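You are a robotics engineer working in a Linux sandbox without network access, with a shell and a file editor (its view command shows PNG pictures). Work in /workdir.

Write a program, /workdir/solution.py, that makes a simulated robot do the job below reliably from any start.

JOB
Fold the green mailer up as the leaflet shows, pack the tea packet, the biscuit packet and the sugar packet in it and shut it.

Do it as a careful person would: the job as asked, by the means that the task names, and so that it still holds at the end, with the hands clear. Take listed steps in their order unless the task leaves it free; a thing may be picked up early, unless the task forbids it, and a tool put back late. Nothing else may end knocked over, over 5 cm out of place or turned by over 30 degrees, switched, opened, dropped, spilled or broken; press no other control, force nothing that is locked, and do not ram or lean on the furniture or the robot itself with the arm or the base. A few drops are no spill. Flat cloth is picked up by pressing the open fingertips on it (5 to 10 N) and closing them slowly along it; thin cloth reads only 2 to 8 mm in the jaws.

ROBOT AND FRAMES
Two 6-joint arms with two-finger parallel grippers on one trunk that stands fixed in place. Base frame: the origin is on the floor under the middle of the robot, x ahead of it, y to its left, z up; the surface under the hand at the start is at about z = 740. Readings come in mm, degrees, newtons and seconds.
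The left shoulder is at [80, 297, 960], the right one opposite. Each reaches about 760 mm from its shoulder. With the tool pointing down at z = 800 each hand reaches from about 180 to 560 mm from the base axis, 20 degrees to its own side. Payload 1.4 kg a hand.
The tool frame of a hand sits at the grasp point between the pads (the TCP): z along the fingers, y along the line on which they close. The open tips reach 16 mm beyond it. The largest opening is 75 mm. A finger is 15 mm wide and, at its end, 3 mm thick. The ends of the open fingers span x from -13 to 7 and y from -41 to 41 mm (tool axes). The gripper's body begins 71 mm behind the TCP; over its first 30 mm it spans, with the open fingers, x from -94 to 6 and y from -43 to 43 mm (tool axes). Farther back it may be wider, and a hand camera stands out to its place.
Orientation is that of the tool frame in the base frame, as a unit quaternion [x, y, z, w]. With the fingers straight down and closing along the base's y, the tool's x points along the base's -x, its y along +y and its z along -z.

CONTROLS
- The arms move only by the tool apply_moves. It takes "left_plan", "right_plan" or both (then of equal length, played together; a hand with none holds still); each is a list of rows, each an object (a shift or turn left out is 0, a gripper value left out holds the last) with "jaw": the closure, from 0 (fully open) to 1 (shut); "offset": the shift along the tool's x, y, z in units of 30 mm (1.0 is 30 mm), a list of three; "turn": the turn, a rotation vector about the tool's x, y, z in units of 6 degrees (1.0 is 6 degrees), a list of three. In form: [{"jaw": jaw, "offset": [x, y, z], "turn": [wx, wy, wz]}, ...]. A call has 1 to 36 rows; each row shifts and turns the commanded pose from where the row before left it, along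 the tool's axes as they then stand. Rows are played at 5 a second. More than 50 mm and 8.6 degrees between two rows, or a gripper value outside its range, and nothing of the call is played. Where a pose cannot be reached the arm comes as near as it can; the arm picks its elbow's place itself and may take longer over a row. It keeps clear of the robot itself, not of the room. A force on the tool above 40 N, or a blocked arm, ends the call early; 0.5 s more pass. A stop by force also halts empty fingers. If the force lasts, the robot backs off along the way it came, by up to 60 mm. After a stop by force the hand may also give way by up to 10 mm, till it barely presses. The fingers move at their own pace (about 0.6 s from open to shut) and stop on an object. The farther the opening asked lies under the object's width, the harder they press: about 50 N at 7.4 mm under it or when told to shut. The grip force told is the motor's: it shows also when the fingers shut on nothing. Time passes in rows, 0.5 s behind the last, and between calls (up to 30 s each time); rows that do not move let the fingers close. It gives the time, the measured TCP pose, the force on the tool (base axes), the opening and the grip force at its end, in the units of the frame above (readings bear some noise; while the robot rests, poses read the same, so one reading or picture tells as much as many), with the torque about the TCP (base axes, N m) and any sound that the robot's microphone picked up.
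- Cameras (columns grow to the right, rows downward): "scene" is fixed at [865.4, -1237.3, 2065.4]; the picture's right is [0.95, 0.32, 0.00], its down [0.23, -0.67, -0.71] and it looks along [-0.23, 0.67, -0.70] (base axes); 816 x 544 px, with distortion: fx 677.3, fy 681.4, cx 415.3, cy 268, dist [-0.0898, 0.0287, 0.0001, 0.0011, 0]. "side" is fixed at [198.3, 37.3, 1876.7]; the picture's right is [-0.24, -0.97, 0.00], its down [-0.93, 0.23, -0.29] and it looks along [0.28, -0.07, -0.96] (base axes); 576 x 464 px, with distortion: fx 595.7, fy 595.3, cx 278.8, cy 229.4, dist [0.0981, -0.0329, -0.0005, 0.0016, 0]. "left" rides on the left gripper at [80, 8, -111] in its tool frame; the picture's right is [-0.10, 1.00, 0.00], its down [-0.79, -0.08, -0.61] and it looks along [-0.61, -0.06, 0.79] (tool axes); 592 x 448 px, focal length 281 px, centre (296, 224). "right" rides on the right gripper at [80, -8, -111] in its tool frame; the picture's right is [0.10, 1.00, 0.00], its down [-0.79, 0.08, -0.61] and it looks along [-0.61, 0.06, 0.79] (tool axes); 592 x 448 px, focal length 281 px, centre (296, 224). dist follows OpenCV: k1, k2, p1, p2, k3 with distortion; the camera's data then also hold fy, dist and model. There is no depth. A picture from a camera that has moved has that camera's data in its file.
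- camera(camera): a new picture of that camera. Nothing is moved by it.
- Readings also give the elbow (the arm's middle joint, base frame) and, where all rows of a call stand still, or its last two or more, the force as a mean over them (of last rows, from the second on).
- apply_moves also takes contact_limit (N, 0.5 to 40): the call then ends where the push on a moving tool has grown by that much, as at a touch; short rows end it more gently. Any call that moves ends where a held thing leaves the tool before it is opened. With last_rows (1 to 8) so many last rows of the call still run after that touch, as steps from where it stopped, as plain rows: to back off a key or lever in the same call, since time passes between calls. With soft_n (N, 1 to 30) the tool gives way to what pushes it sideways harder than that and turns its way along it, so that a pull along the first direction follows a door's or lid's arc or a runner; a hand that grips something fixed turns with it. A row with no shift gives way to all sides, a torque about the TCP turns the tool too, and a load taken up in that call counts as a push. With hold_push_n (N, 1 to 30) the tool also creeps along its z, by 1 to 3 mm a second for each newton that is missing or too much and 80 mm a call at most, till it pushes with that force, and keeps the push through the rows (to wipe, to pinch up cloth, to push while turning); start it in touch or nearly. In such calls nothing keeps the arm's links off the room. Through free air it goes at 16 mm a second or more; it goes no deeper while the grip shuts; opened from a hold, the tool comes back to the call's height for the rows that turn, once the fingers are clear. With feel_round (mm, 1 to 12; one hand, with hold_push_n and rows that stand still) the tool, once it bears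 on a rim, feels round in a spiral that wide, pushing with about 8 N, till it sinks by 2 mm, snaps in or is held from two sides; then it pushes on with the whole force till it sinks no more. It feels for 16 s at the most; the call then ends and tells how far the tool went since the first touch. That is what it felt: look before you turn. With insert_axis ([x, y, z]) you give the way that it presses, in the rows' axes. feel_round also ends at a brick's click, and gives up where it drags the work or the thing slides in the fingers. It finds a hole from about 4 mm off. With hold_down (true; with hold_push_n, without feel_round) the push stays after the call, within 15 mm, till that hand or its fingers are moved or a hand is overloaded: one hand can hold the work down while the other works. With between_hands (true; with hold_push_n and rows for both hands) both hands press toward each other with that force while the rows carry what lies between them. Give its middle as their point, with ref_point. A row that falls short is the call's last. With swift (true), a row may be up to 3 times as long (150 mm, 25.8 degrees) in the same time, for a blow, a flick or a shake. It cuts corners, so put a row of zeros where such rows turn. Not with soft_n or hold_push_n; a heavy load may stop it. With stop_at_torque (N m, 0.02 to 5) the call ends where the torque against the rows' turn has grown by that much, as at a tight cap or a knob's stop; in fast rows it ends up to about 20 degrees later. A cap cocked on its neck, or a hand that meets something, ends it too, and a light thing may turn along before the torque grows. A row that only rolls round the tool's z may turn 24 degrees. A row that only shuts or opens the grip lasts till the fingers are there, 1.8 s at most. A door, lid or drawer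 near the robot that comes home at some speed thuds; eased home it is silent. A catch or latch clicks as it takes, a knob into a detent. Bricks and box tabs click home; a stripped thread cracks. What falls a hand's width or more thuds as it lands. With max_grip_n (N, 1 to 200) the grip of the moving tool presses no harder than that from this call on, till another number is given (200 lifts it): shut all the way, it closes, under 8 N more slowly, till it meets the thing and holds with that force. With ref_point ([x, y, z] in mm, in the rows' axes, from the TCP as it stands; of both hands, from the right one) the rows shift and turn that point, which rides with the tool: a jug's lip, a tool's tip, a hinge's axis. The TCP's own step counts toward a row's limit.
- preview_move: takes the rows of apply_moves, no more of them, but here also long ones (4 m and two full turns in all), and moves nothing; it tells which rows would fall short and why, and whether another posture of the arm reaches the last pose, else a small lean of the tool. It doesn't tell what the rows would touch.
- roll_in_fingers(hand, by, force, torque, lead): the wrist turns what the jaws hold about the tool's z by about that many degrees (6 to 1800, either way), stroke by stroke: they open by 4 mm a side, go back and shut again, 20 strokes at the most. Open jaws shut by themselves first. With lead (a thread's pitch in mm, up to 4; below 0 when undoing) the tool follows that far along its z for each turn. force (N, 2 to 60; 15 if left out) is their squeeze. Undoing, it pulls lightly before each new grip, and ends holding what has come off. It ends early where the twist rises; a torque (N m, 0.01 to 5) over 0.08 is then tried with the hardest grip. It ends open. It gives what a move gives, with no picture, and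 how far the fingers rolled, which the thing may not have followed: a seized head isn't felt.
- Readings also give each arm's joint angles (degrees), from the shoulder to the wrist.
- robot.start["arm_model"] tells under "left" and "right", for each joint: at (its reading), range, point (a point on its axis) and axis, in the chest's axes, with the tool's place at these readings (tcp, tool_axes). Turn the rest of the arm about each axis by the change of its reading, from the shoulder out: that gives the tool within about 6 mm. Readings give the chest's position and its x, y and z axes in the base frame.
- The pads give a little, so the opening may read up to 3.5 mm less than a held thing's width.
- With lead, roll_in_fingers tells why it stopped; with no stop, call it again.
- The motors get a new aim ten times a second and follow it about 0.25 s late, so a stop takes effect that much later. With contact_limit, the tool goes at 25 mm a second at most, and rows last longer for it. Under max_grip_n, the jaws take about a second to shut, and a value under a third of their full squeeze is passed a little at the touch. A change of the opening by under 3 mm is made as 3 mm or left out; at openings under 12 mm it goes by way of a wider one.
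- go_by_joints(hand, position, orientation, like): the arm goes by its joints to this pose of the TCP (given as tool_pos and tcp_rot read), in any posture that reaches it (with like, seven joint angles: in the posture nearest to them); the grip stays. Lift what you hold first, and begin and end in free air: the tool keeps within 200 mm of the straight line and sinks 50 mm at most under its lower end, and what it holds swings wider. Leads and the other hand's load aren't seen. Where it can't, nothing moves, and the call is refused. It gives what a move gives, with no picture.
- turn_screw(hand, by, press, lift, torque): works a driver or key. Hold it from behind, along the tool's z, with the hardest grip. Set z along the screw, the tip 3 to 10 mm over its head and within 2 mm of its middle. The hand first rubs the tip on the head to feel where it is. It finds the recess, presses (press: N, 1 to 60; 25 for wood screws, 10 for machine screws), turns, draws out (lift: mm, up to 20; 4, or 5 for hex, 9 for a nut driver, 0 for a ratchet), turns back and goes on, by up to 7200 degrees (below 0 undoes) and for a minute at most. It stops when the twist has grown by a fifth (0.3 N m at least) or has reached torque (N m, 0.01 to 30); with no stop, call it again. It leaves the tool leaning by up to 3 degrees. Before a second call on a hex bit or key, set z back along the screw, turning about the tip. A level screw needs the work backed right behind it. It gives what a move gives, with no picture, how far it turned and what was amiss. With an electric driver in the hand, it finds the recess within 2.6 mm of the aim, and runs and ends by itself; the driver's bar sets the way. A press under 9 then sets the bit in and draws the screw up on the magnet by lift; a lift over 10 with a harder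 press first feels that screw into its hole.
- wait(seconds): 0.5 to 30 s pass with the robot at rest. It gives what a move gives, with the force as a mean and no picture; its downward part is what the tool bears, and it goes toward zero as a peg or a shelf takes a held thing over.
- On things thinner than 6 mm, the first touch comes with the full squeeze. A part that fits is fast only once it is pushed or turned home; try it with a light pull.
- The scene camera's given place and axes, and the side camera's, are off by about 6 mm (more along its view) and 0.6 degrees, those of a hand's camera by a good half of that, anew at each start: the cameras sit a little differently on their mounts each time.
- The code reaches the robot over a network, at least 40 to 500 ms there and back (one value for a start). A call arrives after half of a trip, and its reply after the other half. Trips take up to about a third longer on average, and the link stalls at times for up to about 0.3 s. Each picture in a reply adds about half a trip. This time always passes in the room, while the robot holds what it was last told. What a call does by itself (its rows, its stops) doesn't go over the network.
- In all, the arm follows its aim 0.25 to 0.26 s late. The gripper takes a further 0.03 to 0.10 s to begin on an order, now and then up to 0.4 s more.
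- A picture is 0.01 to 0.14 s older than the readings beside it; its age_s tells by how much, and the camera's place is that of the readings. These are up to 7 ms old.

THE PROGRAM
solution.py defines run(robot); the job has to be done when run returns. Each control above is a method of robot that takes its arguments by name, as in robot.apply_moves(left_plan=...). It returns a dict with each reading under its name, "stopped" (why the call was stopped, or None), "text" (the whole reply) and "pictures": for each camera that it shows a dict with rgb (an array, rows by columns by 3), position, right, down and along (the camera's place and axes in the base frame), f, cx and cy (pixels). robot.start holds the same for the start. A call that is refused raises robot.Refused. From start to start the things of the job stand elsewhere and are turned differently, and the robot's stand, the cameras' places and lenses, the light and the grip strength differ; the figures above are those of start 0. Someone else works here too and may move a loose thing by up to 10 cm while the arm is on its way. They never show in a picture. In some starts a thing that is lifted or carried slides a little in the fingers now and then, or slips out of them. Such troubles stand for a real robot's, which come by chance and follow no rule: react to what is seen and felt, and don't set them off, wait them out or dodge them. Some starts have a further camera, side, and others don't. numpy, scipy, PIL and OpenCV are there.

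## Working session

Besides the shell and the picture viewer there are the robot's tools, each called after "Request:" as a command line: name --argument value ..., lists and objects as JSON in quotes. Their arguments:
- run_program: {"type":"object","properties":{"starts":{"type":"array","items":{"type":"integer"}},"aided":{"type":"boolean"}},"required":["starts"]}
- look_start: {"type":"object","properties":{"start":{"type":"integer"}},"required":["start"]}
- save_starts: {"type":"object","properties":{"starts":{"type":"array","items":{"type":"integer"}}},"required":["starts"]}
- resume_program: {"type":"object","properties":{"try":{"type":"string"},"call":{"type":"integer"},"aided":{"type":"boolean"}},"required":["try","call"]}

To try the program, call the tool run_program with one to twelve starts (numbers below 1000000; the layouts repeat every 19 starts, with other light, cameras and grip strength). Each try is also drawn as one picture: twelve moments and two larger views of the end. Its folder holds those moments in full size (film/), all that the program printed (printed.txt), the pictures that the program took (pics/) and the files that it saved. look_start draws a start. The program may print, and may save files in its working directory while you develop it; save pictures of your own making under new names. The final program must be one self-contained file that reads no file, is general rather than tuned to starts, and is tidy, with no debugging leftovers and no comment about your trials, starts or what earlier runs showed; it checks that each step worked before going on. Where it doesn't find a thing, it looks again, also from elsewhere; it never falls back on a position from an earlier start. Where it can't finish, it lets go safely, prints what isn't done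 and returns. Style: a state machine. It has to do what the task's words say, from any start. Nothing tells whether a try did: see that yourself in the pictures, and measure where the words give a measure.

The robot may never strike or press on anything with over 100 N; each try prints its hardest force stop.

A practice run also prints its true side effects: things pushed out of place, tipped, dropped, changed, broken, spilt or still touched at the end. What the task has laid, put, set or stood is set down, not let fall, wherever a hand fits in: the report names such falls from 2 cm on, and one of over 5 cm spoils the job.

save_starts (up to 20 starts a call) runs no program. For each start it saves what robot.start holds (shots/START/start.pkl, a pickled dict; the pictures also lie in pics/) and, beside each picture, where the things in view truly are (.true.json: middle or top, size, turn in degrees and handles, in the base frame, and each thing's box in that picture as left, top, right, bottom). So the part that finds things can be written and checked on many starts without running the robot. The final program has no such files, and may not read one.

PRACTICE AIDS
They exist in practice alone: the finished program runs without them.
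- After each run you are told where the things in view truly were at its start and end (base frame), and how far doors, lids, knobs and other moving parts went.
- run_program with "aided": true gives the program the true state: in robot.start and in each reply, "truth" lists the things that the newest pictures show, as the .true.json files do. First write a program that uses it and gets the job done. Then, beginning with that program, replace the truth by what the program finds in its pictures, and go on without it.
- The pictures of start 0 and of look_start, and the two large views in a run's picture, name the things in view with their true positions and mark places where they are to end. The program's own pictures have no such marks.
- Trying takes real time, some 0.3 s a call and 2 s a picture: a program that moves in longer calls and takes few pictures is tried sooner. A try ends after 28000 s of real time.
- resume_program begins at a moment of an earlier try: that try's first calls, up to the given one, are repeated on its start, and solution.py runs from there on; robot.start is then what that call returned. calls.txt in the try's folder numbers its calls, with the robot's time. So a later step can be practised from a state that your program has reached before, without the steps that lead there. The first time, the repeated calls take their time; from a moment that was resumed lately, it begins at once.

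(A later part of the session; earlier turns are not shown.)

```bash
cd /workdir; cat src/e_folding.py
```

```text
# ---------------------------------------------------------------- folding

def on(panel, xyz, angles):
    """A point of a panel and the panel's axes, in the mailer's frame."""
    frame = fold(angles)[panel]
    return frame.to_room(xyz), frame.axes


def against(box, hand, panel, xy, angles, attitude, force, opening=0, finger=0, gap=0):
    """The aim at which the fingers push on a panel's outer face."""
    point, axes = on(panel, (*xy, 0), angles)
    inward = axes[:, 2]
    point = point - inward * (clearance(attitude, opening, finger, inward) + gap)
    return box.aim(hand, point, attitude, opening, force * inward, finger)


def in_room(box, hand, *attitude):
    """An attitude that is given for a mailer standing square to the robot, in this mailer's frame."""
    return rz(SIDE[hand] * (box.yaw + 90)) @ tool(*attitude)


def press(job, hand, xy, attitude, force, above=40, nearer=0):
    """Holds the card down with the shut fingertips, which come from above and from nearer to the front."""
    def at(height, push=0, nearer=0):
        return job.box.aim(hand, (xy[0], xy[1] - nearer, CARD + clearance(attitude) + height), attitude, 0, -push * UP)

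    job.fly({hand: at(above, 0, nearer)})
    job.go(hand, [at(20, 0, nearer)] * (above > 40) + [at(6), at(-2)], step=15)
    job.go(hand, at(0, force))


def touched(job, hand, finger=0):
    """Where a fingertip is, in the mailer's frame."""
    arm = job.arm[hand]
    return job.box.tip_of(hand, arm.here(*arm.goal[3:]), finger)


def drag_blank(job, middle, turn, force=7):
    """Slides and turns the flat blank under the fingertips of both hands."""
    start = job.box.to_room([0, 40, 0])

    def at(hand, share, z, push=0):
        spin = turn * (share - 0.5)
        return Frame(start + (middle - start) * share, ROOM.axes).aim(
            hand, (105 * cs(spin), -105 * SIDE[hand] * sn(spin), z + 2), (30, -50, -45), 0, -push * UP)

    def stroke(hand):
        aims = [at(hand, share, CARD, force) for share in np.linspace(0, 1, 9)]
        return aims[:1] + [b._replace(force=b.force + 0.6 * force * (b.p - a.p) / max(norm(b.p - a.p), 1.2))
                           for a, b in zip(aims, aims[1:])]

    job.fly({hand: at(hand, 0, 60) for hand in HANDS})
    job.move({hand: [at(hand, 0, 10), at(hand, 0, 1)] for hand in HANDS}, step=12)
    job.move({hand: stroke(hand) for hand in HANDS}, step=12, hold=1)
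    for hand in HANDS:
        job.settle(hand, 5, 40)
    job.tracker.box = Frame(middle - rz(job.box.yaw + turn) @ [0, 40, 0], rz(job.box.yaw + turn))


def pry_ear(job, radius=54, push=12):
    """Lifts the right front ear by pushing on its cut edge, so that a finger can get under the blank."""
    box, attitude, opening, y = job.box, leaning(10, 4), 40, -92
    holder, z = in_room(box, L, 25, -14, -20), clearance(attitude, opening, -1)

    def at(x, z, force=NONE):
        return box.aim(R, (x, y, z), attitude, opening, force, -1)

    job.fly({L: box.aim(L, (55, y, 60), holder), R: at(156, 60)})
    press(job, L, (55, y), holder, 22)
    job.go(R, [at(156, z + height) for height in (12, 8, 4, 0)] + [at(156, z, -3 * UP)], step=15)
    z, hold = touched(job, R, -1)[2], job.goal(L)
    job.go(R, at(144, z, (-2, 0, -3)), step=5)
    job.move({R: at(144, z, (-push, 0, -3)), L: hold._replace(force=hold.force + box.axes @ [0.4 * push, 0, 0])})
    crease, angle, lift = touched(job, R, -1)[0] - radius, 0, 1.0
    for _ in range(10):
        turn = ry(-angle - 12)
        job.go(R, at(crease + radius * turn[0, 0], z + radius * turn[2, 0], turn @ [-push, 0, lift]), step=5)
        tip = touched(job, R, -1)
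        reached = np.degrees(np.arctan2(tip[2] - z, tip[0] - crease))
        angle, lift = max(angle, reached), lift + 0.8 * (reached < angle + 6)
        if angle > 55:
            break
    job.move({R: [raised(job.goal(R), 0), at(crease + radius + 5, radius + 20)], L: hold})


def break_front_crease(job):
    """Takes the raised ear between the fingers, lifts the front wall by it, and bends the ear straight again."""
    box, fork = job.box, (62, -75, -90)

    def under(x, y, z, force=NONE):
        return box.aim(R, (x, y, z), fork, 60, force, -1)

    def at(angle, opening=0, force=0, ear=0):
        point, axes = on('right front ear', (121, -100, 1.5), {'front': angle, 'right front ear': ear})
        return box.aim(R, point, axes @ rx(28) @ tool(*fork), opening, force * axes[:, 2])

    z = clearance(fork, 60, -1)
    job.fly({R: under(140, -142, 60)})
    press(job, L, (15, 0), (25, -10, 10), 19)
    job.go(R, under(140, -140, z + 10), step=35)
    job.go(R, [under(140, -139, z + 5), under(140, -138, z), under(140, -138, z - 2, -2 * UP)])
    z = touched(job, R, -1)[2] + 2
    job.go(R, [under(140, -138, z), under(132, -108, z), under(123, -108, z + 1)], step=6)
    job.go(R, at(28, 20), step=5)
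    if job.grip(R, 0) < 1:
        raise Halt('the fingers missed the ear')
    job.go(R, [at(36, 0, 4), at(48, 0, 4), at(62, 0, 4.5), at(74, 0, 5, -8), at(74, 0, 5, -28)], step=6, turn=4, hold=8)
    job.go(R, [at(66, 0, 3), at(45), at(30)], step=6, turn=4)
    job.grip(R, 26)
    job.go(R, drawn_back(job.goal(R), 55))


def break_back_crease(job, x=55):
    """Swings the floor up about the back crease while the back wall is held down, then sets the floor down again."""
    box, front, fork = job.box, job.angle('front'), (62, -75, -90)

    def on_wall(angle, y, depth=0, bend=0):
        point, axes = on('front', (x, y, depth), {'front': front + bend})
        return rx(-angle) @ (point - [0, 59, 1.5]) + [0, 59, 1.5], rx(-angle) @ axes[:, 2]

    def lift(angle, force, y=-95, attitude=fork, opening=62):
        point, inward = on_wall(angle, y, 0, 2 * force)
        return box.aim(R, point - inward * clearance(attitude, opening, -1, inward), attitude, opening, force * inward, -1)

    def straddle(angle, opening):
        attitude = np.clip(105 - angle - front, 25, 62), *fork[1:]
        point = on_wall(angle, -98, 1.5)[0]
        return box.aim(R, (*point[:2], max(point[2], clearance(attitude, opening) + 8)), attitude, opening)

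    outside = lift(0, 0)._replace(p=lift(0, 0).p + box.axes @ [0, -60, -2])
    job.fly({R: raised(outside, 50)})
    press(job, L, (30, 104), (50, 45, -60), 15)
    job.go(R, outside)
    job.settle(R, 3)
    job.go(R, raised(lift(0, 0), -2), step=12)
    job.go(R, [lift(5, 1), lift(15, 2), lift(25, 2.5)] + [lift(angle, 2.7) for angle in (40, 55, 70, 85, 100, 110, 117)],
           step=14)
    job.wait(8)
    job.go(R, [lift(105, 1), lift(90, 0), lift(76, 0), lift(72, 0, -88, (25, *fork[1:]), 72)], step=15)
    job.go(R, [straddle(70, 72), straddle(62, 34)], step=12, hold=2)
    job.go(L, [raised(job.goal(L), 0), box.aim(L, (120, 130, 50), (50, 40, -60)),
               box.aim(L, (230, 130, 100), (45, 20, -70))])
    job.go(R, [straddle(angle, 30) for angle in (50, 38, 26, 14, 3)], step=12)
    job.go(R, drawn_back(straddle(3, 30), 60))


def bend_back_wall(job):
    """Bends the back wall far over the floor, so that it springs back to about upright."""
    box, holder, start = job.box, (52, -60, -90), job.angle('back') - 8
    pusher = in_room(box, L, 58, 1, -138)

    def at(angle, force, x=55):
        attitude = in_room(box, L, np.interp(angle, (90, 150), (58, 48)), 1, -138)
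        aim = against(box, L, 'lid', (x, 143), {'back': angle, 'lid': min(0, (142 - angle) * 1.8)}, attitude, 0)
        return aim._replace(force=box.axes @ rx(angle)[:, 2] * force)

    job.fly({R: box.aim(R, (20, -70, 70), holder), L: box.aim(L, (195, 150, 80), in_room(box, L, 55, -8, -125))})
    press(job, R, (0, -31), holder, 13, above=25)
    job.go(L, [box.aim(L, (130, 142, 66), pusher), at(start - 3, 0, 75), at(start, 0)], step=15)
    for angles in ((55, 70, 85, 100, 115), (130, 140), (150, 158), (164, 170)):
        job.go(L, [at(angle, np.interp(angle, (45, 130, 142, 170), (0, 5.5, 6, 10))) for angle in angles if angle > start],
               step=10)
    job.wait(15)
    job.go(L, [at(*way) for way in ((155, 6), (140, 3.5), (120, 1.5), (100, 0), (80, 0))], step=15)
    job.go(L, [box.aim(L, (175, 115, 95), pusher), box.aim(L, (225, 50, 110), (35, 0, -60))])


def bend_front_wall(job):
    """Bends the front wall far over the floor, so that it springs back to about upright."""
    box, holder, start = job.box, (35, -12, 0), job.angle('front') - 6

    def attitude(angle):
        return 55, np.interp(angle, (35, 75), (-56, -75)), -90

    def at(angle, force=None, y=-119):
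        if force is None:
            force = min((angle - start) / 10, np.interp(angle, (62, 90, 120, 146, 152), (4.5, 5.6, 7.6, 7.8, 8.8)))
        return against(box, R, 'front', (15, y), {'front': angle}, attitude(angle), force)

    outside = against(box, R, 'front', (30, -150), {'front': min(start, 28)}, attitude(0), 0)
    job.fly({R: raised(outside, 70)})
    press(job, L, (15, 24), holder, 14, nearer=22)
    job.go(R, [outside, at(start, 0)], step=15)
    for angles in ((32, 45, 60, 75, 90), (105, 120), (132, 146), (152,)):
        job.sweep(R, [[at(angle) for angle in angles if angle > start]])
        if job.miss(R)[2] < -20:
            raise Halt('the fingertips slid down the front wall')
    job.wait(25)
    job.sweep(R, [[at(*way) for way in ((130, 3), (110, 1), (90, 0), (72, 0))]], step=15)
    job.go(L, [raised(job.goal(L), 0)] + [box.aim(L, place, holder) for place in ((15, 0, 25), (30, -5, 70))])


def on_front_wall(job, hand, x, height, tilt):
    """Gives a function for aims at which the fingers straddle the front wall."""
    def at(box=job.box, opening=0, lift=0, down=0, angle=job.angle('front')):
        point = on('front', (x, -59 - height, 1.5), {'front': angle})[0]
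        return box.aim(hand, point + lift * UP, tool(tilt, 0, 0), opening, -down * UP)

    return at


def take_wall(job, hand, at, force, opening=40):
    """Straddles a wall from above and grips it."""
    job.fly({hand: at(opening=opening, lift=75)})
    job.settle(hand, 3)
    job.go(hand, at(opening=opening), step=15, hold=1)
    if job.miss(hand)[2] > 12 or job.grip(hand, 0, max_grip_n=force) < 1:
        raise Halt('the fingers missed the wall')


def let_go(job, hand, opening=34):
    """Takes the force off, opens the fingers and draws them back till they are above the walls."""
    job.go(hand, raised(job.goal(hand), 0))
    job.grip(hand, opening)
    goal = job.goal(hand)
    job.go(hand, drawn_back(goal, (fingertip(goal)[2] - TABLE - 95) / goal.R[2, 2]), step=30)


def slide_box(job, place):
    """Slides the mailer by its front wall."""
    box, at = job.box, on_front_wall(job, R, 35, 47, 0)
    job.make_room(R)
    take_wall(job, R, at, 20, 44)
    turn = wrap(place.yaw - box.yaw)
    job.go(R, [at(Frame(box.origin + (place.origin - box.origin) * share, rz(turn * share) @ box.axes))
               for share in np.linspace(0, 1, 7)[1:]], step=10, turn=4, hold=2)
    job.tracker.box = place
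    let_go(job, R, 30)


EAR_ATTITUDES = {'front': np.array([(0, 45, -45, -120), (30, 45, -30, -120), (60, 45, -15, -120)]),
                 'back': np.array([(0, 48, -12, -85), (30, 50, -12, -90), (60, 55, -15, -90), (90, 60, -30, -90),
                                   (120, 65, -30, -90)])}


def look_up(table, key):
    return np.array([np.interp(key, table[:, 0], column) for column in table.T[1:]])


def bend_ear(job, hand, wall, start):
    """Bends an ear well past square with the shut fingertips, while the other hand holds the floor down."""
    box, table = job.box, EAR_ATTITUDES[wall]
    along, top = (-1, 135) if wall == 'front' else (1, 157)

    def at(angle, force, gap=0, x=131):
        angles = {wall: np.interp(angle, (10, 75), (job.angle(wall), 93)), f'right {wall} ear': angle}
        aim = against(box, hand, f'right {wall} ear', (x, 81 * along), angles, look_up(table, angle), force, gap=gap)
        return aim._replace(force=aim.force - force * np.interp(angle, (70, 130), (0, 0.9)) * UP)

    outside = at(min(start, 40), 0, 10, 165)
    job.fly({hand: outside})
    job.settle(hand, 3)
    job.go(hand, at(min(start, 40), 0, 10))
    job.settle(hand)
    job.sweep(hand, [[at(angle, 0.3 + angle / 42) for angle in angles if angle >= min(start, 40)]
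                     for angles in ((0, 15, 30, 45), (60, 75, 90), (105, 120, top))], step=10)
    job.wait(5)
    job.sweep(hand, [[at(120, 1.5), at(105, 0.5), at(85, 0), at(65, 0), at(65, 0, 20)]], step=15)
    job.go(hand, box.aim(hand, (165, 25 * along, 95), look_up(table, 70)), step=30)
    job.tracker.angles[f'{hand} {wall} ear'] = 84


# Outer wall's angle, bend of rim and inner wall together, hand's tilt, opening, push, and distance from the rim.
SIDE_WAY = np.array([(20, 8, 55, 0, 1, 45), (28, 12, 55, 30, 1.2, 45), (38, 15, 55, 64, 1.2, 45),
                     (52, 18, 52, 64, 1.2, 45), (66, 22, 45, 64, 1.5, 45), (80, 28, 38, 64, 2, 45),
                     (90, 40, 30, 64, 3.2, 45), (90, 52, 25, 64, 3, 45), (90, 68, 20, 64, 3, 38),
                     (90, 85, 16, 64, 3, 32), (90, 105, 14, 64, 3, 35), (90, 120, 10, 64, 3, 40),
                     (90, 135, 5, 64, 3, 47), (90, 150, 0, 56, 3, 52)])


def side_angles(hand, outer, bend, rim_share=0.5):
    return {f'{hand} outer': outer, f'{hand} rim': bend * rim_share, f'{hand} inner': bend * (1 - rim_share)}


def side_aim(box, hand, outer, bend, tilt, opening, push, distance, gap=0):
    """The aim at which the upper finger pushes the inner wall up, over and down into the box."""
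    aim = against(box, hand, 'right inner', (173 + distance, 6), side_angles(R, outer, bend),
                  leaning(tilt, np.interp(outer, (20, 60), (18, 34))), push, opening, 1, gap)
    if bend <= 60:
        return aim._replace(force=aim.force - 0.4 * push * UP)
    force = -np.interp(bend, (60, 105, 135, 178), (2.5, 2, 3, 4)), 0, -np.interp(bend, (60, 90, 135, 178), (2, 4, 4.5, 3))
    return aim._replace(force=box.aim(hand, NONE, (0, 0, 0), force=force).force)


def hold_for_side(job, holder):
    """Grips the front wall. Gives the function for the holder's aims."""
    at = on_front_wall(job, holder, 43, 42, 36)
    take_wall(job, holder, at, 40, 44)
    return at


def raise_side(job, hand):
    """Tips the mailer, gets the fingers under the flat side wall and bends that up against the ears."""
    box, holder, attitude = job.box, OTHER[hand], leaning(55, 18)
    job.fly({hand: box.aim(hand, (285, 6, 90), attitude)})
    hold = hold_for_side(job, holder)

    def tipped(share):
        flip = -SIDE[holder]
        turn, corner = rx(-5 * share) @ ry(10 * flip * share), np.array([93 * flip, 59, 0])
        return hold(Frame(box.to_room(corner - turn @ corner), box.axes @ turn), angle=89)

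    job.go(holder, [tipped(0), tipped(0.5), tipped(1)], step=10, turn=3)
    job.go(hand, [box.aim(hand, (x, 6, z), attitude) for x, z in ((280, 28), (255, 25), (212, 25))], step=15)
    job.go(holder, [tipped(0.5), tipped(0), hold(down=16, angle=89)], step=10, turn=3)
    rising = [side_aim(box, hand, *way) for way in SIDE_WAY[:6]]
    job.sweep(hand, [rising[:3], rising[3:]], step=7)
    job.sweep(hand, [[side_aim(box, hand, 90, 28, 34, 64, 2.5, 45)]])
    job.wait(5)
    job.sweep(hand, [[raised(aim, 0) for aim in rising[:1:-1]] + [side_aim(box, hand, 38, 15, 55, 64, 0, 90, 10)]])
    let_go(job, holder, 36)


def right_back_wall(job, hand, force=10):
    """Brings the back wall upright by pressing on the ears and drawing them together. The hand stays there."""
    box = job.box

    def at(y, z, force=NONE):
        return box.aim(hand, (72, y, z), (60, -5, -8), 60, force)

    job.fly({hand: at(2, 100)})
    job.go(hand, at(8, 86), step=12)
    job.settle(hand)
    job.go(hand, [at(8, 70), at(8, 70, -force * UP)], step=8)
    job.go(hand, at(-5, 68, (0, -2, -force)), step=3, hold=2)
    job.go(hand, job.goal(hand)._replace(w=48), hold=2)


def roll_side(job, hand):
    """Rolls the inner wall over the ears and down into the box, till the fingers are astride the side wall."""
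    box, holder, outer = job.box, OTHER[hand], job.angle(f'{hand} outer')

    def behind(angle, tilt, opening, push, gap=0):
        return against(box, hand, 'right outer', (143, 6), {'right outer': angle}, leaning(tilt, 34), push, opening, -1, gap)

    job.fly({hand: side_aim(box, hand, 38, 15, 55, 64, 0, 110, -30)})
    job.go(holder, hold_for_side(job, holder)(down=16, angle=89))
    if job.angle(f'{hand} rim') + job.angle(f'{hand} inner') < 70:
        ways = SIDE_WAY[2:][SIDE_WAY[2:, 0] >= min(outer - 12, 80)]
        aims = [side_aim(box, hand, *way) for way in ways]
        job.go(hand, [side_aim(box, hand, 38, 15, 55, 64, 0, 90, 15), side_aim(box, hand, *ways[0, :4], 0, 45, 15)], step=20)
        job.sweep(hand, [aims[:-8], aims[-8:-6]], step=7)
        job.sweep(hand, [aims[-6:-4], aims[-4:-2], aims[-2:]], step=7, share=0.5)
    else:
        start = behind(min(outer, 48), 55, 75, 0, 6)
        job.go(hand, [drawn_back(start, 50), start], step=15)
        job.sweep(hand, [[behind(70, 50, 75, 1.5), behind(90, 38, 70, 3)],
                         [behind(90, 18, 62, 3), behind(90, 0, 58, 3)]], step=7)
    job.go(hand, raised(astride(job, hand, 52, 0), 5), step=4, hold=2)
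    if job.miss(hand)[2] > 20:
        raise Halt('the fingers did not get astride the side wall')


def astride(job, hand, opening, force):
    """The aim at which the outer finger lies on a side wall and the palm presses on its rim."""
    x = min(95 - opening / 2, 90.5)
    aim = job.box.aim(hand, (x, 11, 21), leaning(0, 34), opening, force * np.array([-0.06, 0, -1]))
    return aim._replace(contact=np.array([6, SIDE[hand] * (88 - x), -57]))


def seat_side(job, hand):
    """Bends the rim square under the palm, then holds the wall together and presses on it till its tabs click."""
    job.go(hand, [astride(job, hand, opening, 21) for opening in (52, 52, 47, 42, 37, 32, 30)], hold=2)
    job.go(hand, raised(astride(job, hand, 30, 0), 2))
    for opening, force in ((10.5, 24), (10, 30), (8, 30), (8, 35)):
        job.go(hand, raised(astride(job, hand, opening, 0), 2), hold=4, again=4)
        job.go(hand, astride(job, hand, opening, force), hold=2, again=4)
        job.go(hand, astride(job, hand, 14, force), hold=2, again=4)
        if job.clicks >= 2 and force >= 30:
            break


def lock_side(job, hand, first):
    """Rolls a side wall up and seats it. Tells whether its tabs were heard to click."""
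    holder, job.clicks = OTHER[hand], 0
    roll_side(job, hand)
    if first:
        let_go(job, holder, 36)
        right_back_wall(job, holder)
    seat_side(job, hand)
    let_go(job, hand, 34 if job.clicks else 75)
    let_go(job, holder, 60 if first else 36)
    return job.clicks > 0


# The wing's angle, the distance from its crease, the lid's angle under the push, the hand's tilt, opening and push.
WING_WAY = np.array([(24, 52, 6, 58, 0, 3.6), (42, 46, 6, 60, 20, 3.6), (60, 41, 4, 62, 44, 3.6), (77, 38, 2, 64, 64, 3.5),
                     (93, 37, 0, 66, 68, 3.3), (108, 39, -1, 68, 68, 3.1), (124, 42, -2, 70, 62, 2.6),
                     (138, 44, -3, 70, 48, 2)])


def bend_wing(job, hand, start):
    """Pushes a wing round, then pinches it against the lid, so that it springs back to just past square."""
    box, holder, lid, back = job.box, OTHER[hand], job.angle('lid'), job.angle('back')

    def at(angle, load, gap=0, farther=0):
        distance, loaded, tilt, opening, push = look_up(WING_WAY, angle)
        angles = {'back': back + load * (90.5 - back), 'lid': lid + load * (loaded - lid), 'right wing': angle}
        xy = 82 + distance + farther, np.interp(angle, (24, 60), (189, 196))
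        return against(box, hand, 'right wing', xy, angles, (tilt, 0, 0), load * push, opening, 1, gap)

    def pinch(x, angle):
        gap = (82 - x) * sn(angle) / -cs(angle)
        return box.aim(hand, on('lid', (x, 196, 1.5 + gap / 2), {'back': 90, 'lid': -3})[0], (70, 0, 0), 3 + gap)

    job.fly({hand: box.aim(hand, (200, 70, 170), (50, 0, 0))})
    hold = on_front_wall(job, holder, 40, 50, 38)
    take_wall(job, holder, hold, 50, 32)
    job.go(holder, hold(down=14))
    job.go(hand, [at(start, 0, 14, 28), at(start, 0, 14)])
    job.settle(hand, 3)
    way = [at(angle, min(1, 0.15 + (angle - start) / 28)) for angle in np.linspace(start, 138, 15)]
    job.sweep(hand, [way[first:first + 3] for first in range(0, len(way), 3)], step=6)
    job.go(hand, [pinch(44, 142), pinch(41, 150), pinch(40, 166)], step=3, hold=3)
    job.wait(3)
    job.go(hand, [pinch(41, 148), at(135, 0.4), at(120, 0.1), at(100, 0), at(85, 0), at(85, 0, 50)], step=12)
    let_go(job, holder, 32)


def bend_tuck(job, start, top=94):
    """Grips the tuck from the side and turns it about its crease."""
    box, lid, back, tilt = job.box, job.angle('lid'), job.angle('back'), 60

    def at(angle, lid, opening=0, distance=38, out=0, push=0, shear=0):
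        angles = {'back': back, 'lid': lid, 'tuck': angle}
        point = on('tuck', (50 + out * sn(tilt), 246.5 + distance + out * cs(tilt), 1.5), angles)[0]
        return box.aim(R, point, rx(max(5, back + lid + angle - 90)) @ tool(tilt, 0, 0), opening,
                       rx(back + lid) @ [0, -push, -shear])

    job.make_room(R)
    job.fly({R: at(start, lid, 50, 20, 55)})
    job.settle(R, 3)
    job.go(R, at(start, lid, 50), step=15, hold=1)
    job.go(R, at(start, lid + 4, 20))
    if job.grip(R, 0, max_grip_n=40) < 1:
        raise Halt('the fingers missed the tuck')
    job.go(R, [at(angle, np.interp(angle, (0, 24, 50, 94), (lid + 5, 10, 4, -9)), push=5,
                  shear=np.interp(angle, (0, 24, 88), (0, 0.5, 0.8)))
               for angle in (3, 9, 16, 24, 36, 48, 60, 72, 83, top) if angle > start], step=10, turn=4)
    job.wait(20)
    job.go(R, [at(*angles, push=2) for angles in ((80, -5), (66, -3), (54, -2))])
    job.grip(R, 30)
    job.go(R, at(54, -2, 30, out=60), step=20)


def shut_lid(job, tuck, lid, x=10):
    """Folds the tuck in with one finger, lowers the lid with the other till the tuck has entered, and presses it shut."""
    box, back = job.box, 90.5

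    def on_tuck(forward, angle, lean, opening, force, gap=0):
        attitude = rx(lean + max(lid, 0)) @ tool(np.interp(angle, (55, 100), (54, 45)), 0, 0)
        angles = {'back': back, 'lid': lid + forward, 'tuck': max(angle, tuck)}
        aim = against(box, R, 'tuck', (x, 292.5), angles, attitude, 0, opening, 1, gap)
        return aim._replace(force=box.axes @ rx(max(lid, 0)) @ (-force * UP))

    def on_lid(lid, opening=None, lean=None, push=None):
        angles = {'back': back, 'lid': lid, 'tuck': 111}
        point, axes = on('lid', (x, 214.5, 0), angles)
        span = point - on('tuck', (x, 292.5, 0), angles)[0]
        attitude = (rx(lean or np.degrees(np.arctan2(span[2], span[1]))) @ tool(np.interp(lid, (8, 40), (45, 38)), 0, 0))
        opening = opening or norm(span) + 2
        force = axes @ [0, -np.interp(lid, (25, 45, 65), (4.2, 2.5, 1)), np.interp(lid, (8, 22, 35), (0.5, 2, 1.3))]
        return box.aim(R, point - axes[:, 2] * clearance(attitude, opening, -1, axes[:, 2]), attitude, opening,
                       force if push is None else -push * UP, -1)

    job.make_room(R)
    above = on_tuck(0, tuck, 8, 72, 0, 20)
    job.fly({R: above._replace(p=above.p + box.axes @ [110, 0, 0])})
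    job.go(R, above, step=30, max_grip_n=10)
    job.settle(R, 3)
    job.go(R, on_tuck(0, tuck, 8, 72, 0))
    job.go(R, [on_tuck(5, tuck + 4, 6, 72, 1), on_tuck(10, tuck + 12, 3, 72, 2)], step=6)
    job.go(R, [on_tuck(12, max(76, tuck + 12), 0, 72, 2.6), on_tuck(10, 88, -4, 66, 3)], step=6)
    job.go(R, on_tuck(8, 100, -8, 57, 3.2), step=6)
    job.go(R, on_lid(lid + 8), step=5, hold=2)
    for angles in ((16, 24), (32, 40), (48, 56), (65,)):
        job.go(R, [on_lid(max(angle, lid + 8)) for angle in angles], step=7, turn=4)
        if job.miss(R) @ box.axes @ rx(angles[-1])[:, 1] > 11.5:
            raise Halt('the lid does not come down')
    job.go(R, [on_lid(67, 50, 32, 1.5), on_lid(70, 60, 15, 2)], step=6)
    job.go(R, [on_lid(angle, 70, 12, push) for angle, push in ((76, 2), (83, 3), (90, 4), (90, 10))], step=6)
    job.wait(30)
    job.rise(R, 150)
```

```bash
cd /workdir; cat src/b_vision.py
```

```text
# ---------------------------------------------------------------- pictures

LENS_AXES = np.array([[0.0975, 0.9952, 0], [-0.7870, 0.0771, -0.6122], [-0.6093, 0.0597, 0.7907]]).T
FINGER_SECTIONS = ((16, -4.5, 2), (-11, -28, 9), (-32, -48, 20), (-58, -92, 27))  # z, lowest x, thickness


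def mount(hand):
    """The hand camera's nominal place and axes in the tool frame."""
    mirror = np.diag([1.0, -SIDE[hand], 1])
    return np.array([80.3, 8 * SIDE[hand], -111.4]), mirror @ LENS_AXES @ np.diag([-SIDE[hand], 1.0, 1])


def corners(xs, ys, zs):
    return np.array([(x, y, z) for x in xs for y in ys for z in zs], float)


def finger(side, opening):
    """The corners of a finger in the tool frame, four for each section from its tip on."""
    return np.vstack([corners((x, 6.5), (side * opening / 2, side * (opening / 2 + thick)), (z,))
                      for z, x, thick in FINGER_SECTIONS])


def fill(image, points, value):
    hull = cv2.convexHull(np.round(np.clip(points, -5000, 5000) * 16).astype(np.int32))
    cv2.fillConvexPoly(image, hull, value, shift=4)


class View:
    """A picture with its colour maps and the camera's place."""

    def __init__(self, picture, hand=None, opening=0):
        self.picture, self.hand, self.opening = picture, hand, opening
        self.eye = np.array(picture['position'], float)
        self.axes = Rotation.from_matrix(np.array([picture[k] for k in ('right', 'down', 'along')]).T).as_matrix()
        self.rgb = cv2.GaussianBlur(np.asarray(picture['rgb'], np.float32), (0, 0), 0.7)
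        self.excess, self.total = self.rgb[..., 1] - self.rgb[..., 0], self.rgb.sum(2) + 20
        self.free = np.zeros(self.total.shape, np.uint8)
        self.free[2:-2, 2:-2] = 1
        if hand:
            place, axes = mount(hand)
            gripper = Frame(self.eye - self.axes @ axes.T @ place, self.axes @ axes.T)
            self.q = inverse(hand, gripper.origin, gripper.axes)[0]
            self.mask_gripper(gripper)
        green = (self.excess > 0.06 * self.total) & (self.rgb[..., 1] > self.rgb[..., 2])
        self.votes = (np.where(green, 1, np.where(self.total > 170, -1, -0.3)) * self.free)[::2, ::2].astype(np.float32)

    def mask_gripper(self, gripper):
        hidden = np.zeros_like(self.free)
        fill(hidden, self.project(gripper.to_room(corners((-94, 6), (-52, 52), (-58, -85)))), 1)
        for side in (1, -1):
            fill(hidden, self.project(gripper.to_room(finger(side, self.opening))), 1)
        self.free[cv2.dilate(hidden, cv2.getStructuringElement(cv2.MORPH_ELLIPSE, (29, 29))) > 0] = 0

    def correct(self, errors):
        """Places a hand camera, given the errors of its arm and its mount."""
        self.chain = true_chain(self.hand, self.q, errors)
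        place, axes = mount(self.hand)
        self.eye = self.chain.p + self.chain.R @ (place + errors[LENS_SHIFT])
        self.axes = self.chain.R @ turned(errors[LENS_TURN]) @ axes

    def project(self, points):
        local = (points - self.eye) @ self.axes
        xy = local[..., :2] / np.maximum(local[..., 2:], 1)
        if self.picture.get('dist') is not None:
            square = np.minimum((xy ** 2).sum(-1, keepdims=True), 1)
            xy = xy * (1 + self.picture['dist'][0] * square + self.picture['dist'][1] * square ** 2)
        f = self.picture['f']
        return xy * [f, self.picture.get('fy', f)] + [self.picture['cx'], self.picture['cy']]

    def at_height(self, pixel, z):
        """Where a pixel's ray meets a level plane."""
        ray = self.axes @ [*(pixel - [self.picture['cx'], self.picture['cy']]), self.picture['f']]
        return self.eye + ray * (z - self.eye[2]) / min(ray[2], -1e-3)

    @staticmethod
    def sample(image, pixels):
        pixels = (pixels[:, None] if pixels.ndim == 2 else pixels).astype(np.float32)
        return cv2.remap(image, pixels[..., 0], pixels[..., 1], cv2.INTER_LINEAR) if len(pixels) else pixels[..., 0]


# ---------------------------------------------------------------- the mailer's edges in a picture

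EDGE_STEP = 5.0


def edge_tables():
    """Points along all panels' outlines with their outward normals, and each panel's sides as half planes."""
    points, normals, owners = [], [], []
    planes = np.zeros((len(PANELS), 12, 3))
    planes[..., 2] = -1e3
    for index, panel in enumerate(PANELS.values()):
        for k, (a, b) in enumerate(zip(panel.outline, np.roll(panel.outline, -1, 0))):
            normal, count = np.array([b[1] - a[1], a[0] - b[0]]) / norm(b - a), max(1, round(norm(b - a) / EDGE_STEP))
            planes[index, k] = *normal, -normal @ a
            points += [[*(a + (b - a) * (i + 0.5) / count), 0] for i in range(count)]
            normals += [[*normal, 0]] * count
            owners += [index] * count
    beyond = np.array(points) + 0.3 * np.array(normals) + UP
    within = (planes @ beyond.T < 0).all(1)
    return np.array(points), np.array(normals), np.array(owners), np.where(within.any(0), within.argmax(0), -1), planes


def hangs_on(name, crease):
    return name is not None and (name == crease or hangs_on(PANELS[name].parent, crease))


EDGE_POINT, EDGE_NORMAL, EDGE_OWNER, EDGE_NEIGHBOUR, PANEL_SIDES = edge_tables()
MOVED_BY = np.array([[hangs_on(name, crease) for crease in CREASES] for name in PANELS])
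Edges = namedtuple('Edges', 'point pixel across owner clear size')


class Shape:
    """The mailer at a place with given crease angles."""

    def __init__(self, box, angles):
        self.frames = fold(angles, box)
        self.origins = np.array([frame.origin for frame in self.frames.values()])
        self.axes = np.array([frame.axes for frame in self.frames.values()])

    def crossings(self, eye, points, margin):
        """For each panel and point, where the ray to the point (at 1) crosses that panel."""
        start = ((eye - self.origins)[:, None] @ self.axes)
        ray = (points - eye) @ self.axes
        along = (CARD / 2 - start[..., 2]) / (ray[..., 2] + 1e-9)
        hit = start + along[..., None] * ray
        hit[..., 2] = 1
        return np.where((PANEL_SIDES @ hit.transpose(0, 2, 1) < margin).all(1) & (along > 0), along, np.inf)

    def distance(self, points):
        """How far each point is from the nearest card."""
        local = (points - self.origins[:, None]) @ self.axes
        off_plane = np.abs(local[..., 2] - CARD / 2)
        local[..., 2] = 1
        return np.hypot(off_plane, (PANEL_SIDES @ local.transpose(0, 2, 1)).max(1).clip(0)).min(0) - CARD / 2

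    def edges(self, view):
        """The visible borders of the faces; clear ones have the room or a brown cut edge beside them."""
        axes, origins = self.axes[EDGE_OWNER], self.origins[EDGE_OWNER]
        upper = ((view.eye - origins) * axes[..., 2]).sum(1) > CARD / 2
        point = origins + (axes @ (EDGE_POINT + np.outer(upper * CARD, UP))[..., None])[..., 0]
        outward = (axes @ EDGE_NORMAL[..., None])[..., 0]
        pixel = view.project(point)
        tangent = view.project(point + np.cross(axes[..., 2], outward)) - pixel
        across = tangent[:, ::-1] * [1, -1] / (norm(tangent)[:, None] + 1e-9)
        spread = ((view.project(point + outward) - pixel) * across).sum(1)
        across *= np.sign(spread)[:, None]
        cut_width = ((view.project(point - axes[..., 2] * np.where(upper, CARD, -CARD)[:, None]) - pixel) * across).sum(1)
        creased = EDGE_NEIGHBOUR >= 0
        level = creased & ((self.axes[EDGE_NEIGHBOUR, :, 2] * axes[..., 2]).sum(1) > cs(35))
        keep = np.flatnonzero(~level & (np.abs(spread) > 0.08) & (view.sample(view.free, pixel)[:, 0] > 0))
        pixel_out = (outward / np.maximum(np.abs(spread), 0.3)[:, None])[keep]
        ahead = self.crossings(view.eye, point[keep] - 2 * pixel_out, 1.5)
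        beside = self.crossings(view.eye, point[keep] + 4.5 * pixel_out, 0.5)
        ahead[EDGE_OWNER[keep], np.arange(len(keep))] = np.inf
        alone = np.isinf(beside).all(0)
        seen = (ahead.min(0) > 1) & (alone | creased[keep] | (beside.min(0) > 1.02) | (cut_width[keep] > 1))
        clear = (alone | (~creased & (cut_width > 1))[keep])[seen]
        keep = keep[seen]
        return Edges(point[keep], pixel[keep], across[keep], EDGE_OWNER[keep], clear, norm(tangent[keep]) * EDGE_STEP)

    def overlap(self, view):
        """Green pixels less other pixels within the silhouette."""
        mask = np.zeros(view.votes.shape, np.uint8)
        for name, frame in self.frames.items():
            outline = PANELS[name].outline
            fill(mask, view.project(frame.to_room(np.c_[outline, np.full(len(outline), CARD / 2)])) / 2, 1)
        return 4 * cv2.mean(view.votes, mask)[0] * cv2.countNonZero(mask)

    def support(self, view, reach):
        """Pixels of border that the picture confirms, less those that it denies."""
        edges = self.edges(view)
        strength = match(view, edges, reach)[1]
        return (edges.size * np.where(edges.clear, strength - 0.45, 0.6 * (strength - 0.35))).sum()


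def match(view, edges, reach):
    """For each edge point, the offset (pixels) to the best border within reach and its strength from 0 to 1."""
    steps = np.arange(-int(reach) - 4, int(reach) + 5.0)
    pixels = edges.pixel[:, None] + steps[:, None] * edges.across[:, None]
    excess, total = view.sample(view.excess, pixels), view.sample(view.total, pixels)

    def at(profile, shift):
        return profile[:, 3 + shift:len(steps) - 3 + shift]

    chroma = excess / np.maximum(total, 1)
    inner = np.maximum(at(chroma, -2), at(chroma, -3))
    outer = np.minimum.reduce([at(chroma, k) for k in (1, 2, 3)])
    fall = (at(excess, -1) - at(excess, 1)) / np.maximum(at(excess, -3), 10) * (outer < 0.6 * inner)
    shade = np.abs(np.log(np.maximum(at(total, 1), 1) / np.maximum(at(total, -1), 1))) * (outer > 0.05)
    response = np.maximum(fall / 0.45, shade / 0.16 * ~edges.clear[:, None]) * (inner > 0.065)
    before, here, after = response[:, :-2], response[:, 1:-1], response[:, 2:]
    offsets = steps[4:-4] + 0.5 * (before - after) / np.minimum(before - 2 * here + after, -1e-6)
    strength = np.minimum(here, 1) * (here >= before) * (here >= after) * (view.sample(view.free, pixels)[:, 4:-4] > 0)
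    strength *= np.exp(-0.5 * (np.clip(offsets, -99, 99) / reach) ** 2)
    best = np.arange(len(strength)), strength.argmax(1)
    return np.clip(offsets[best], -reach - 1, reach + 1), strength[best]


# ---------------------------------------------------------------- estimating the mailer's state and the arms' errors

POSTURE_SPREAD = np.array([0.05, 0.06, 0.06, 0.17, 0.2, 0.17])  # joint errors that differ for each picture
EDGE_NOISE, TIP_NOISE = 1.6, 0.5  # pixels


def twists(pivots, axes):
    """Per degree about each axis, the velocity of the point at the origin and the angular velocity."""
    spin = np.radians(axes)
    return np.hstack([np.cross(pivots, spin), spin])


def shifts(axes):
    return np.hstack([axes, np.zeros_like(axes)])


def first_knowledge(hand):
    """The inverse covariance of an arm's errors. They nearly cancel at the TCP in the middle of the working area."""
    chain = forward(hand, inverse(hand, *ROOM.aim(hand, (200, 370, 130), (0, 0, 0))[:2])[0])
    at_tcp = np.hstack([np.radians(np.cross(chain.axes, chain.p - chain.pivots)).T, np.eye(3), np.zeros((3, 6))])
    return np.diag(ARM_SPREAD ** -2.0) + at_tcp.T @ at_tcp / 4 ** 2


class Tracker:
    """What is known of the mailer's place and creases, and of the errors in the arms and their cameras."""

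    def __init__(self):
        self.errors = np.zeros((len(HANDS), len(ARM_SPREAD)))
        self.knowledge = block_diag(*map(first_knowledge, HANDS))
        self.box = None
        self.angles = dict.fromkeys(CREASES, 0.0)
        self.fixed = set()
        self.confirmed = 0.0

    def fix(self, angles):
        """Notes the angles of creases that can no longer move."""
        self.angles.update(angles)
        self.fixed |= set(angles)

    def place(self, view):
        if view.hand:
            view.correct(self.errors[HANDS.index(view.hand)])
        return view

    def sight_fingertips(self, views):
        """Learns how a camera sits on its hand from where the dark, open fingertips are in its pictures."""
        view, arm, count = views[0], HANDS.index(views[0].hand), len(ARM_SPREAD)
        light = np.log(np.max([each.total for each in views], 0))

        def pixels(side, errors):
            view.correct(errors)
            return view.project(Frame(view.chain.p, view.chain.R).to_room(finger(side, view.opening + 1)[:8]))

        for side in (1, -1):
            outline, shape = pixels(side, self.errors[arm]), np.zeros((4 * 36, 4 * 44), np.float32)
            x, y = np.round(outline[2]).astype(int) - [22, 10]
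            fill(shape, 4 * (outline - [x, y]) + 1.5, 1)
            kernel = cv2.GaussianBlur(shape, (0, 0), 9) - cv2.GaussianBlur(shape, (0, 0), 4)
            patch = cv2.resize(light[y - 16:y + 52, x - 16:x + 60], None, fx=4, fy=4)
            offset = np.array(cv2.minMaxLoc(cv2.matchTemplate(patch, kernel, cv2.TM_CCOEFF))[3]) / 4 - 16
            rows = np.zeros((2, 2, count))
            rows[:, arm] = np.array([pixels(side, self.errors[arm] + unit)[2] - outline[2] for unit in np.eye(count)]).T
            rows = rows.reshape(2, -1) / TIP_NOISE
            self.knowledge = self.knowledge + rows.T @ rows
            self.errors = self.errors + np.linalg.solve(self.knowledge, rows.T @ offset / TIP_NOISE).reshape(2, -1)

    def search(self, views, starts, step):
        """Slides and turns the mailer from each starting place till its silhouette covers the most green."""
        def climb(box, step):
            def score(frame):
                shape = Shape(frame, self.angles)
                return sum(shape.overlap(view) for view in views)

            best = score(box)
            while step > 2:
                middle = box.to_room([0, 40, 0])
                trials = [Frame(middle + shift + rz(turn) @ (box.origin - middle), rz(turn) @ box.axes)
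                          for shift, turn in (((s * step * x, s * step * y, 0), s * step * t / 3)
                                              for x, y, t in np.eye(3) for s in (1, -1))]
                scores = [score(trial) for trial in trials]
                if max(scores) > best:
                    best, box = max(scores), trials[int(np.argmax(scores))]
                else:
                    step /= 2
            return best, box

        self.box = max((climb(box, step) for box in starts), key=lambda result: result[0])[1]

    def refine(self, views, reaches, spreads, tipping=0.15):
        """Fits the model's edges to the pictures. Gives the arms' errors and what is then known of them."""
        sizes = [len(ARM_SPREAD)] * 2 + [6, len(CREASES)] + [6] * len(views)
        left, right, body, creases, *postures = np.split(np.arange(sum(sizes)), np.cumsum(sizes)[:-1])
        spread = np.concatenate([[30, 30, 0.4, tipping, tipping, 10], [spreads.get(name, 0.3) for name in CREASES],
                                 np.tile(POSTURE_SPREAD, len(views))])
        prior, x = block_diag(self.knowledge, np.diag(spread ** -2.0)), np.zeros(sum(sizes))
        level, angles = on_table(*self.box.origin[:2], self.box.yaw), np.array(list(self.angles.values()))
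        for reach in reaches:
            shape, normal, gradient, found, expected = Shape(self.box, self.angles), prior.copy(), -prior @ x, 0, 0
            for view, posture in zip(views, postures):
                arm = left if view.hand == L else right
                view.correct(self.errors.ravel()[arm] + x[arm] + np.r_[x[posture], np.zeros(9)])
                edges = shape.edges(view)
                offset, strength = match(view, edges, reach)
                rows = np.zeros((len(offset), len(x)))
                rows[:, np.r_[arm, body, creases]] = self.sensitivity(view, shape, edges)
                rows[:, posture] = rows[:, arm[JOINTS]]
                weight = (strength > 0.35) * strength * np.where(edges.clear, 1, 0.35) / EDGE_NOISE ** 2
                weight /= 1 + (offset / (0.4 * reach)) ** 2
                normal += rows.T @ (rows * weight[:, None])
                gradient += rows.T @ (weight * offset)
                found += (edges.clear & (strength > 0.5)).sum()
                expected += edges.clear.sum()
            covariance = np.linalg.inv(normal)
            x += covariance @ gradient
            self.box = Frame(level.origin + x[body[:3]], turned(x[body[3:]]) @ level.axes)
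            self.angles = dict(zip(CREASES, angles + x[creases]))
        self.confirmed = found / max(expected, 40)
        return self.errors + x[np.array([left, right])], np.linalg.inv(covariance[:body[0], :body[0]])

    @staticmethod
    def sensitivity(view, shape, edges):
        """How far each edge point moves across its edge per unit of each arm error and each mailer variable."""
        slope = np.stack([((view.project(edges.point + 0.1 * axis) - edges.pixel) * edges.across).sum(1) / 0.1
                          for axis in np.eye(3)], 1)
        wrench = np.hstack([slope, np.cross(edges.point, slope)])
        chain, frames = view.chain, [shape.frames[name] for name in CREASES]
        arm = np.vstack([twists(chain.pivots, chain.axes), shifts(np.eye(3)), shifts(chain.R.T),
                         twists(view.eye, chain.R.T)])
        body = np.vstack([shifts(np.eye(3)), twists(shape.origins[0], np.eye(3))])
        hinges = twists([frame.to_room([*PANELS[name].pivot, CARD / 2]) for name, frame in zip(CREASES, frames)],
                        [frame.axes @ [*PANELS[name].axis, 0] for name, frame in zip(CREASES, frames)])
        return np.hstack([-wrench @ arm.T, wrench @ body.T, wrench @ hinges.T * MOVED_BY[edges.owner]])

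    def find(self, views):
        """Looks for the mailer anywhere on the table. Tells whether enough green was seen."""
        points = np.array([view.at_height(2.0 * pixel[::-1], TABLE) for view in views
                           for pixel in np.argwhere(view.votes > 0)[::23]]).reshape(-1, 3)
        points = points[(np.abs(points[:, :2] - [420, 0]) < [330, 450]).all(1)]
        if len(points) < 30:
            return False
        middle = np.median(points, 0)
        self.search(views, [Frame(middle - rz(yaw) @ [0, 70, 0], rz(yaw)) for yaw in range(0, 360, 45)], 40)
        return True

    def follow(self, views, choices):
        """Finds the mailer near where it was. Each of the choices lists angles that some creases may now have."""
        def score(angles):
            shape = Shape(self.box, {**self.angles, **angles})
            return sum(shape.support(view, 3) + 0.15 * shape.overlap(view) for view in views)

        spreads = {name: 5 if abs(angle) > 8 else 2 for name, angle in self.angles.items() if name not in self.fixed}
        loose = {**spreads, **{name: 15 for options in choices for name in options[0]}}
        self.search(views, [self.box], 12)
        self.refine(views, (14, 10, 7, 5, 4), loose)
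        for reaches in ((8, 6, 4, 3), (4, 3, 2, 2)):
            for options in choices:
                self.angles.update(max([{}] + options, key=score))
            self.refine(views, reaches, spreads)

    def calibrate(self, views):
        """Learns the arms' errors from pictures of the flat blank. Tells whether the pictures confirm the fit."""
        learnt = self.refine(views, (40, 40, 30, 30, 22, 22, 16, 16, 12, 8, 6, 4, 3, 2, 2), {})
        if self.confirmed > 0.7:
            self.errors, self.knowledge = learnt
        return self.confirmed > 0.7


# ---------------------------------------------------------------- finding packets

WRAPPERS = {'tea': (47, 10, 0.55), 'biscuit': (4, 13, 0.45), 'sugar': (219, 25, 0.2)}  # hue, its range, saturation
Packet = namedtuple('Packet', 'centre yaw misfit')


def packet_corners(name, centre, yaw):
    half = np.array(PACKETS[name]) / 2
    return corners(*zip(-half, half)) @ rz(yaw).T + centre


def coloured(view, name):
    hue, saturation, value = cv2.split(cv2.cvtColor(view.rgb / 255, cv2.COLOR_RGB2HSV))
    middle, span, least = WRAPPERS[name]
    return ((np.abs(wrap(hue - middle)) < span) & (saturation > least) & (value > 0.1)) * view.free


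def outside(hull_points, pixels):
    """Signed distance of pixels from the convex hull of some points."""
    hull = hull_points[cv2.convexHull(hull_points.astype(np.float32), returnPoints=False)[:, 0]]
    side = np.roll(hull, -1, 0) - hull
    normal = side[:, ::-1] * [1, -1] / (norm(side)[:, None] + 1e-9)
    return (pixels @ normal.T - (hull * normal).sum(1)).max(1)


def wrapper_outlines(view, name):
    """The largest patches of a wrapper's colour: for each, the unhidden part of its convex outline, and its area."""
    mask, unhidden = coloured(view, name), cv2.erode(view.free, np.ones((7, 7), np.uint8))
    count, labels = cv2.connectedComponents(cv2.dilate(mask, np.ones((5, 5), np.uint8)))
    sizes = np.bincount(labels[mask > 0], minlength=count)
    for label in np.argsort(-sizes)[:min(4, (sizes >= 30).sum())]:
        blob = np.zeros_like(mask)
        fill(blob, np.argwhere((labels == label) & (mask > 0))[:, ::-1], 1)
        border = cv2.findContours(blob, cv2.RETR_EXTERNAL, cv2.CHAIN_APPROX_NONE)[0][0][:, 0].astype(float)
        border = border[view.sample(unhidden, border)[:, 0] > 0]
        if len(border) >= 20:
            yield border, blob.sum()


def find_packet(view, name):
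    """The packet that lies flat on the table, from the outline of its coloured wrapper, or None."""
    z, found = TABLE + PACKETS[name][2] / 2, []
    for border, size in wrapper_outlines(view, name):
        start = view.at_height(border.mean(0), z)
        if not (100 < start[0] < 850 and abs(start[1]) < 700):
            continue

        def outline(x):
            return view.project(packet_corners(name, [*x[:2], z], x[2]))

        best = min((least_squares(lambda x: outside(outline(x), border) + 0.5, [*start[:2], yaw], loss='soft_l1', max_nfev=25)
                    for yaw in (0, 45, 90, 135)), key=lambda result: result.cost)
        error = np.abs(best.fun).mean() * norm(start - view.eye) / view.picture['f']
        if size > 0.7 * cv2.contourArea(cv2.convexHull(outline(best.x).astype(np.float32))) and error < 2.5:
            found.append(Packet(np.array([*best.x[:2], z]), best.x[2], error))
    return min(found, key=lambda packet: packet.misfit, default=None)


def near_end(view, name):
    """The middle of the lower edge of a held packet's end that faces the hand's camera, or None."""
    for border, _ in wrapper_outlines(view, name):
        a, b = (view.at_height(border[np.argmin(border @ [side, 1])], TABLE) - view.eye for side in (1, -1))
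        return view.eye + (a + b) / 2 * PACKETS[name][1] / max(norm(a - b), 1)
    return None
```

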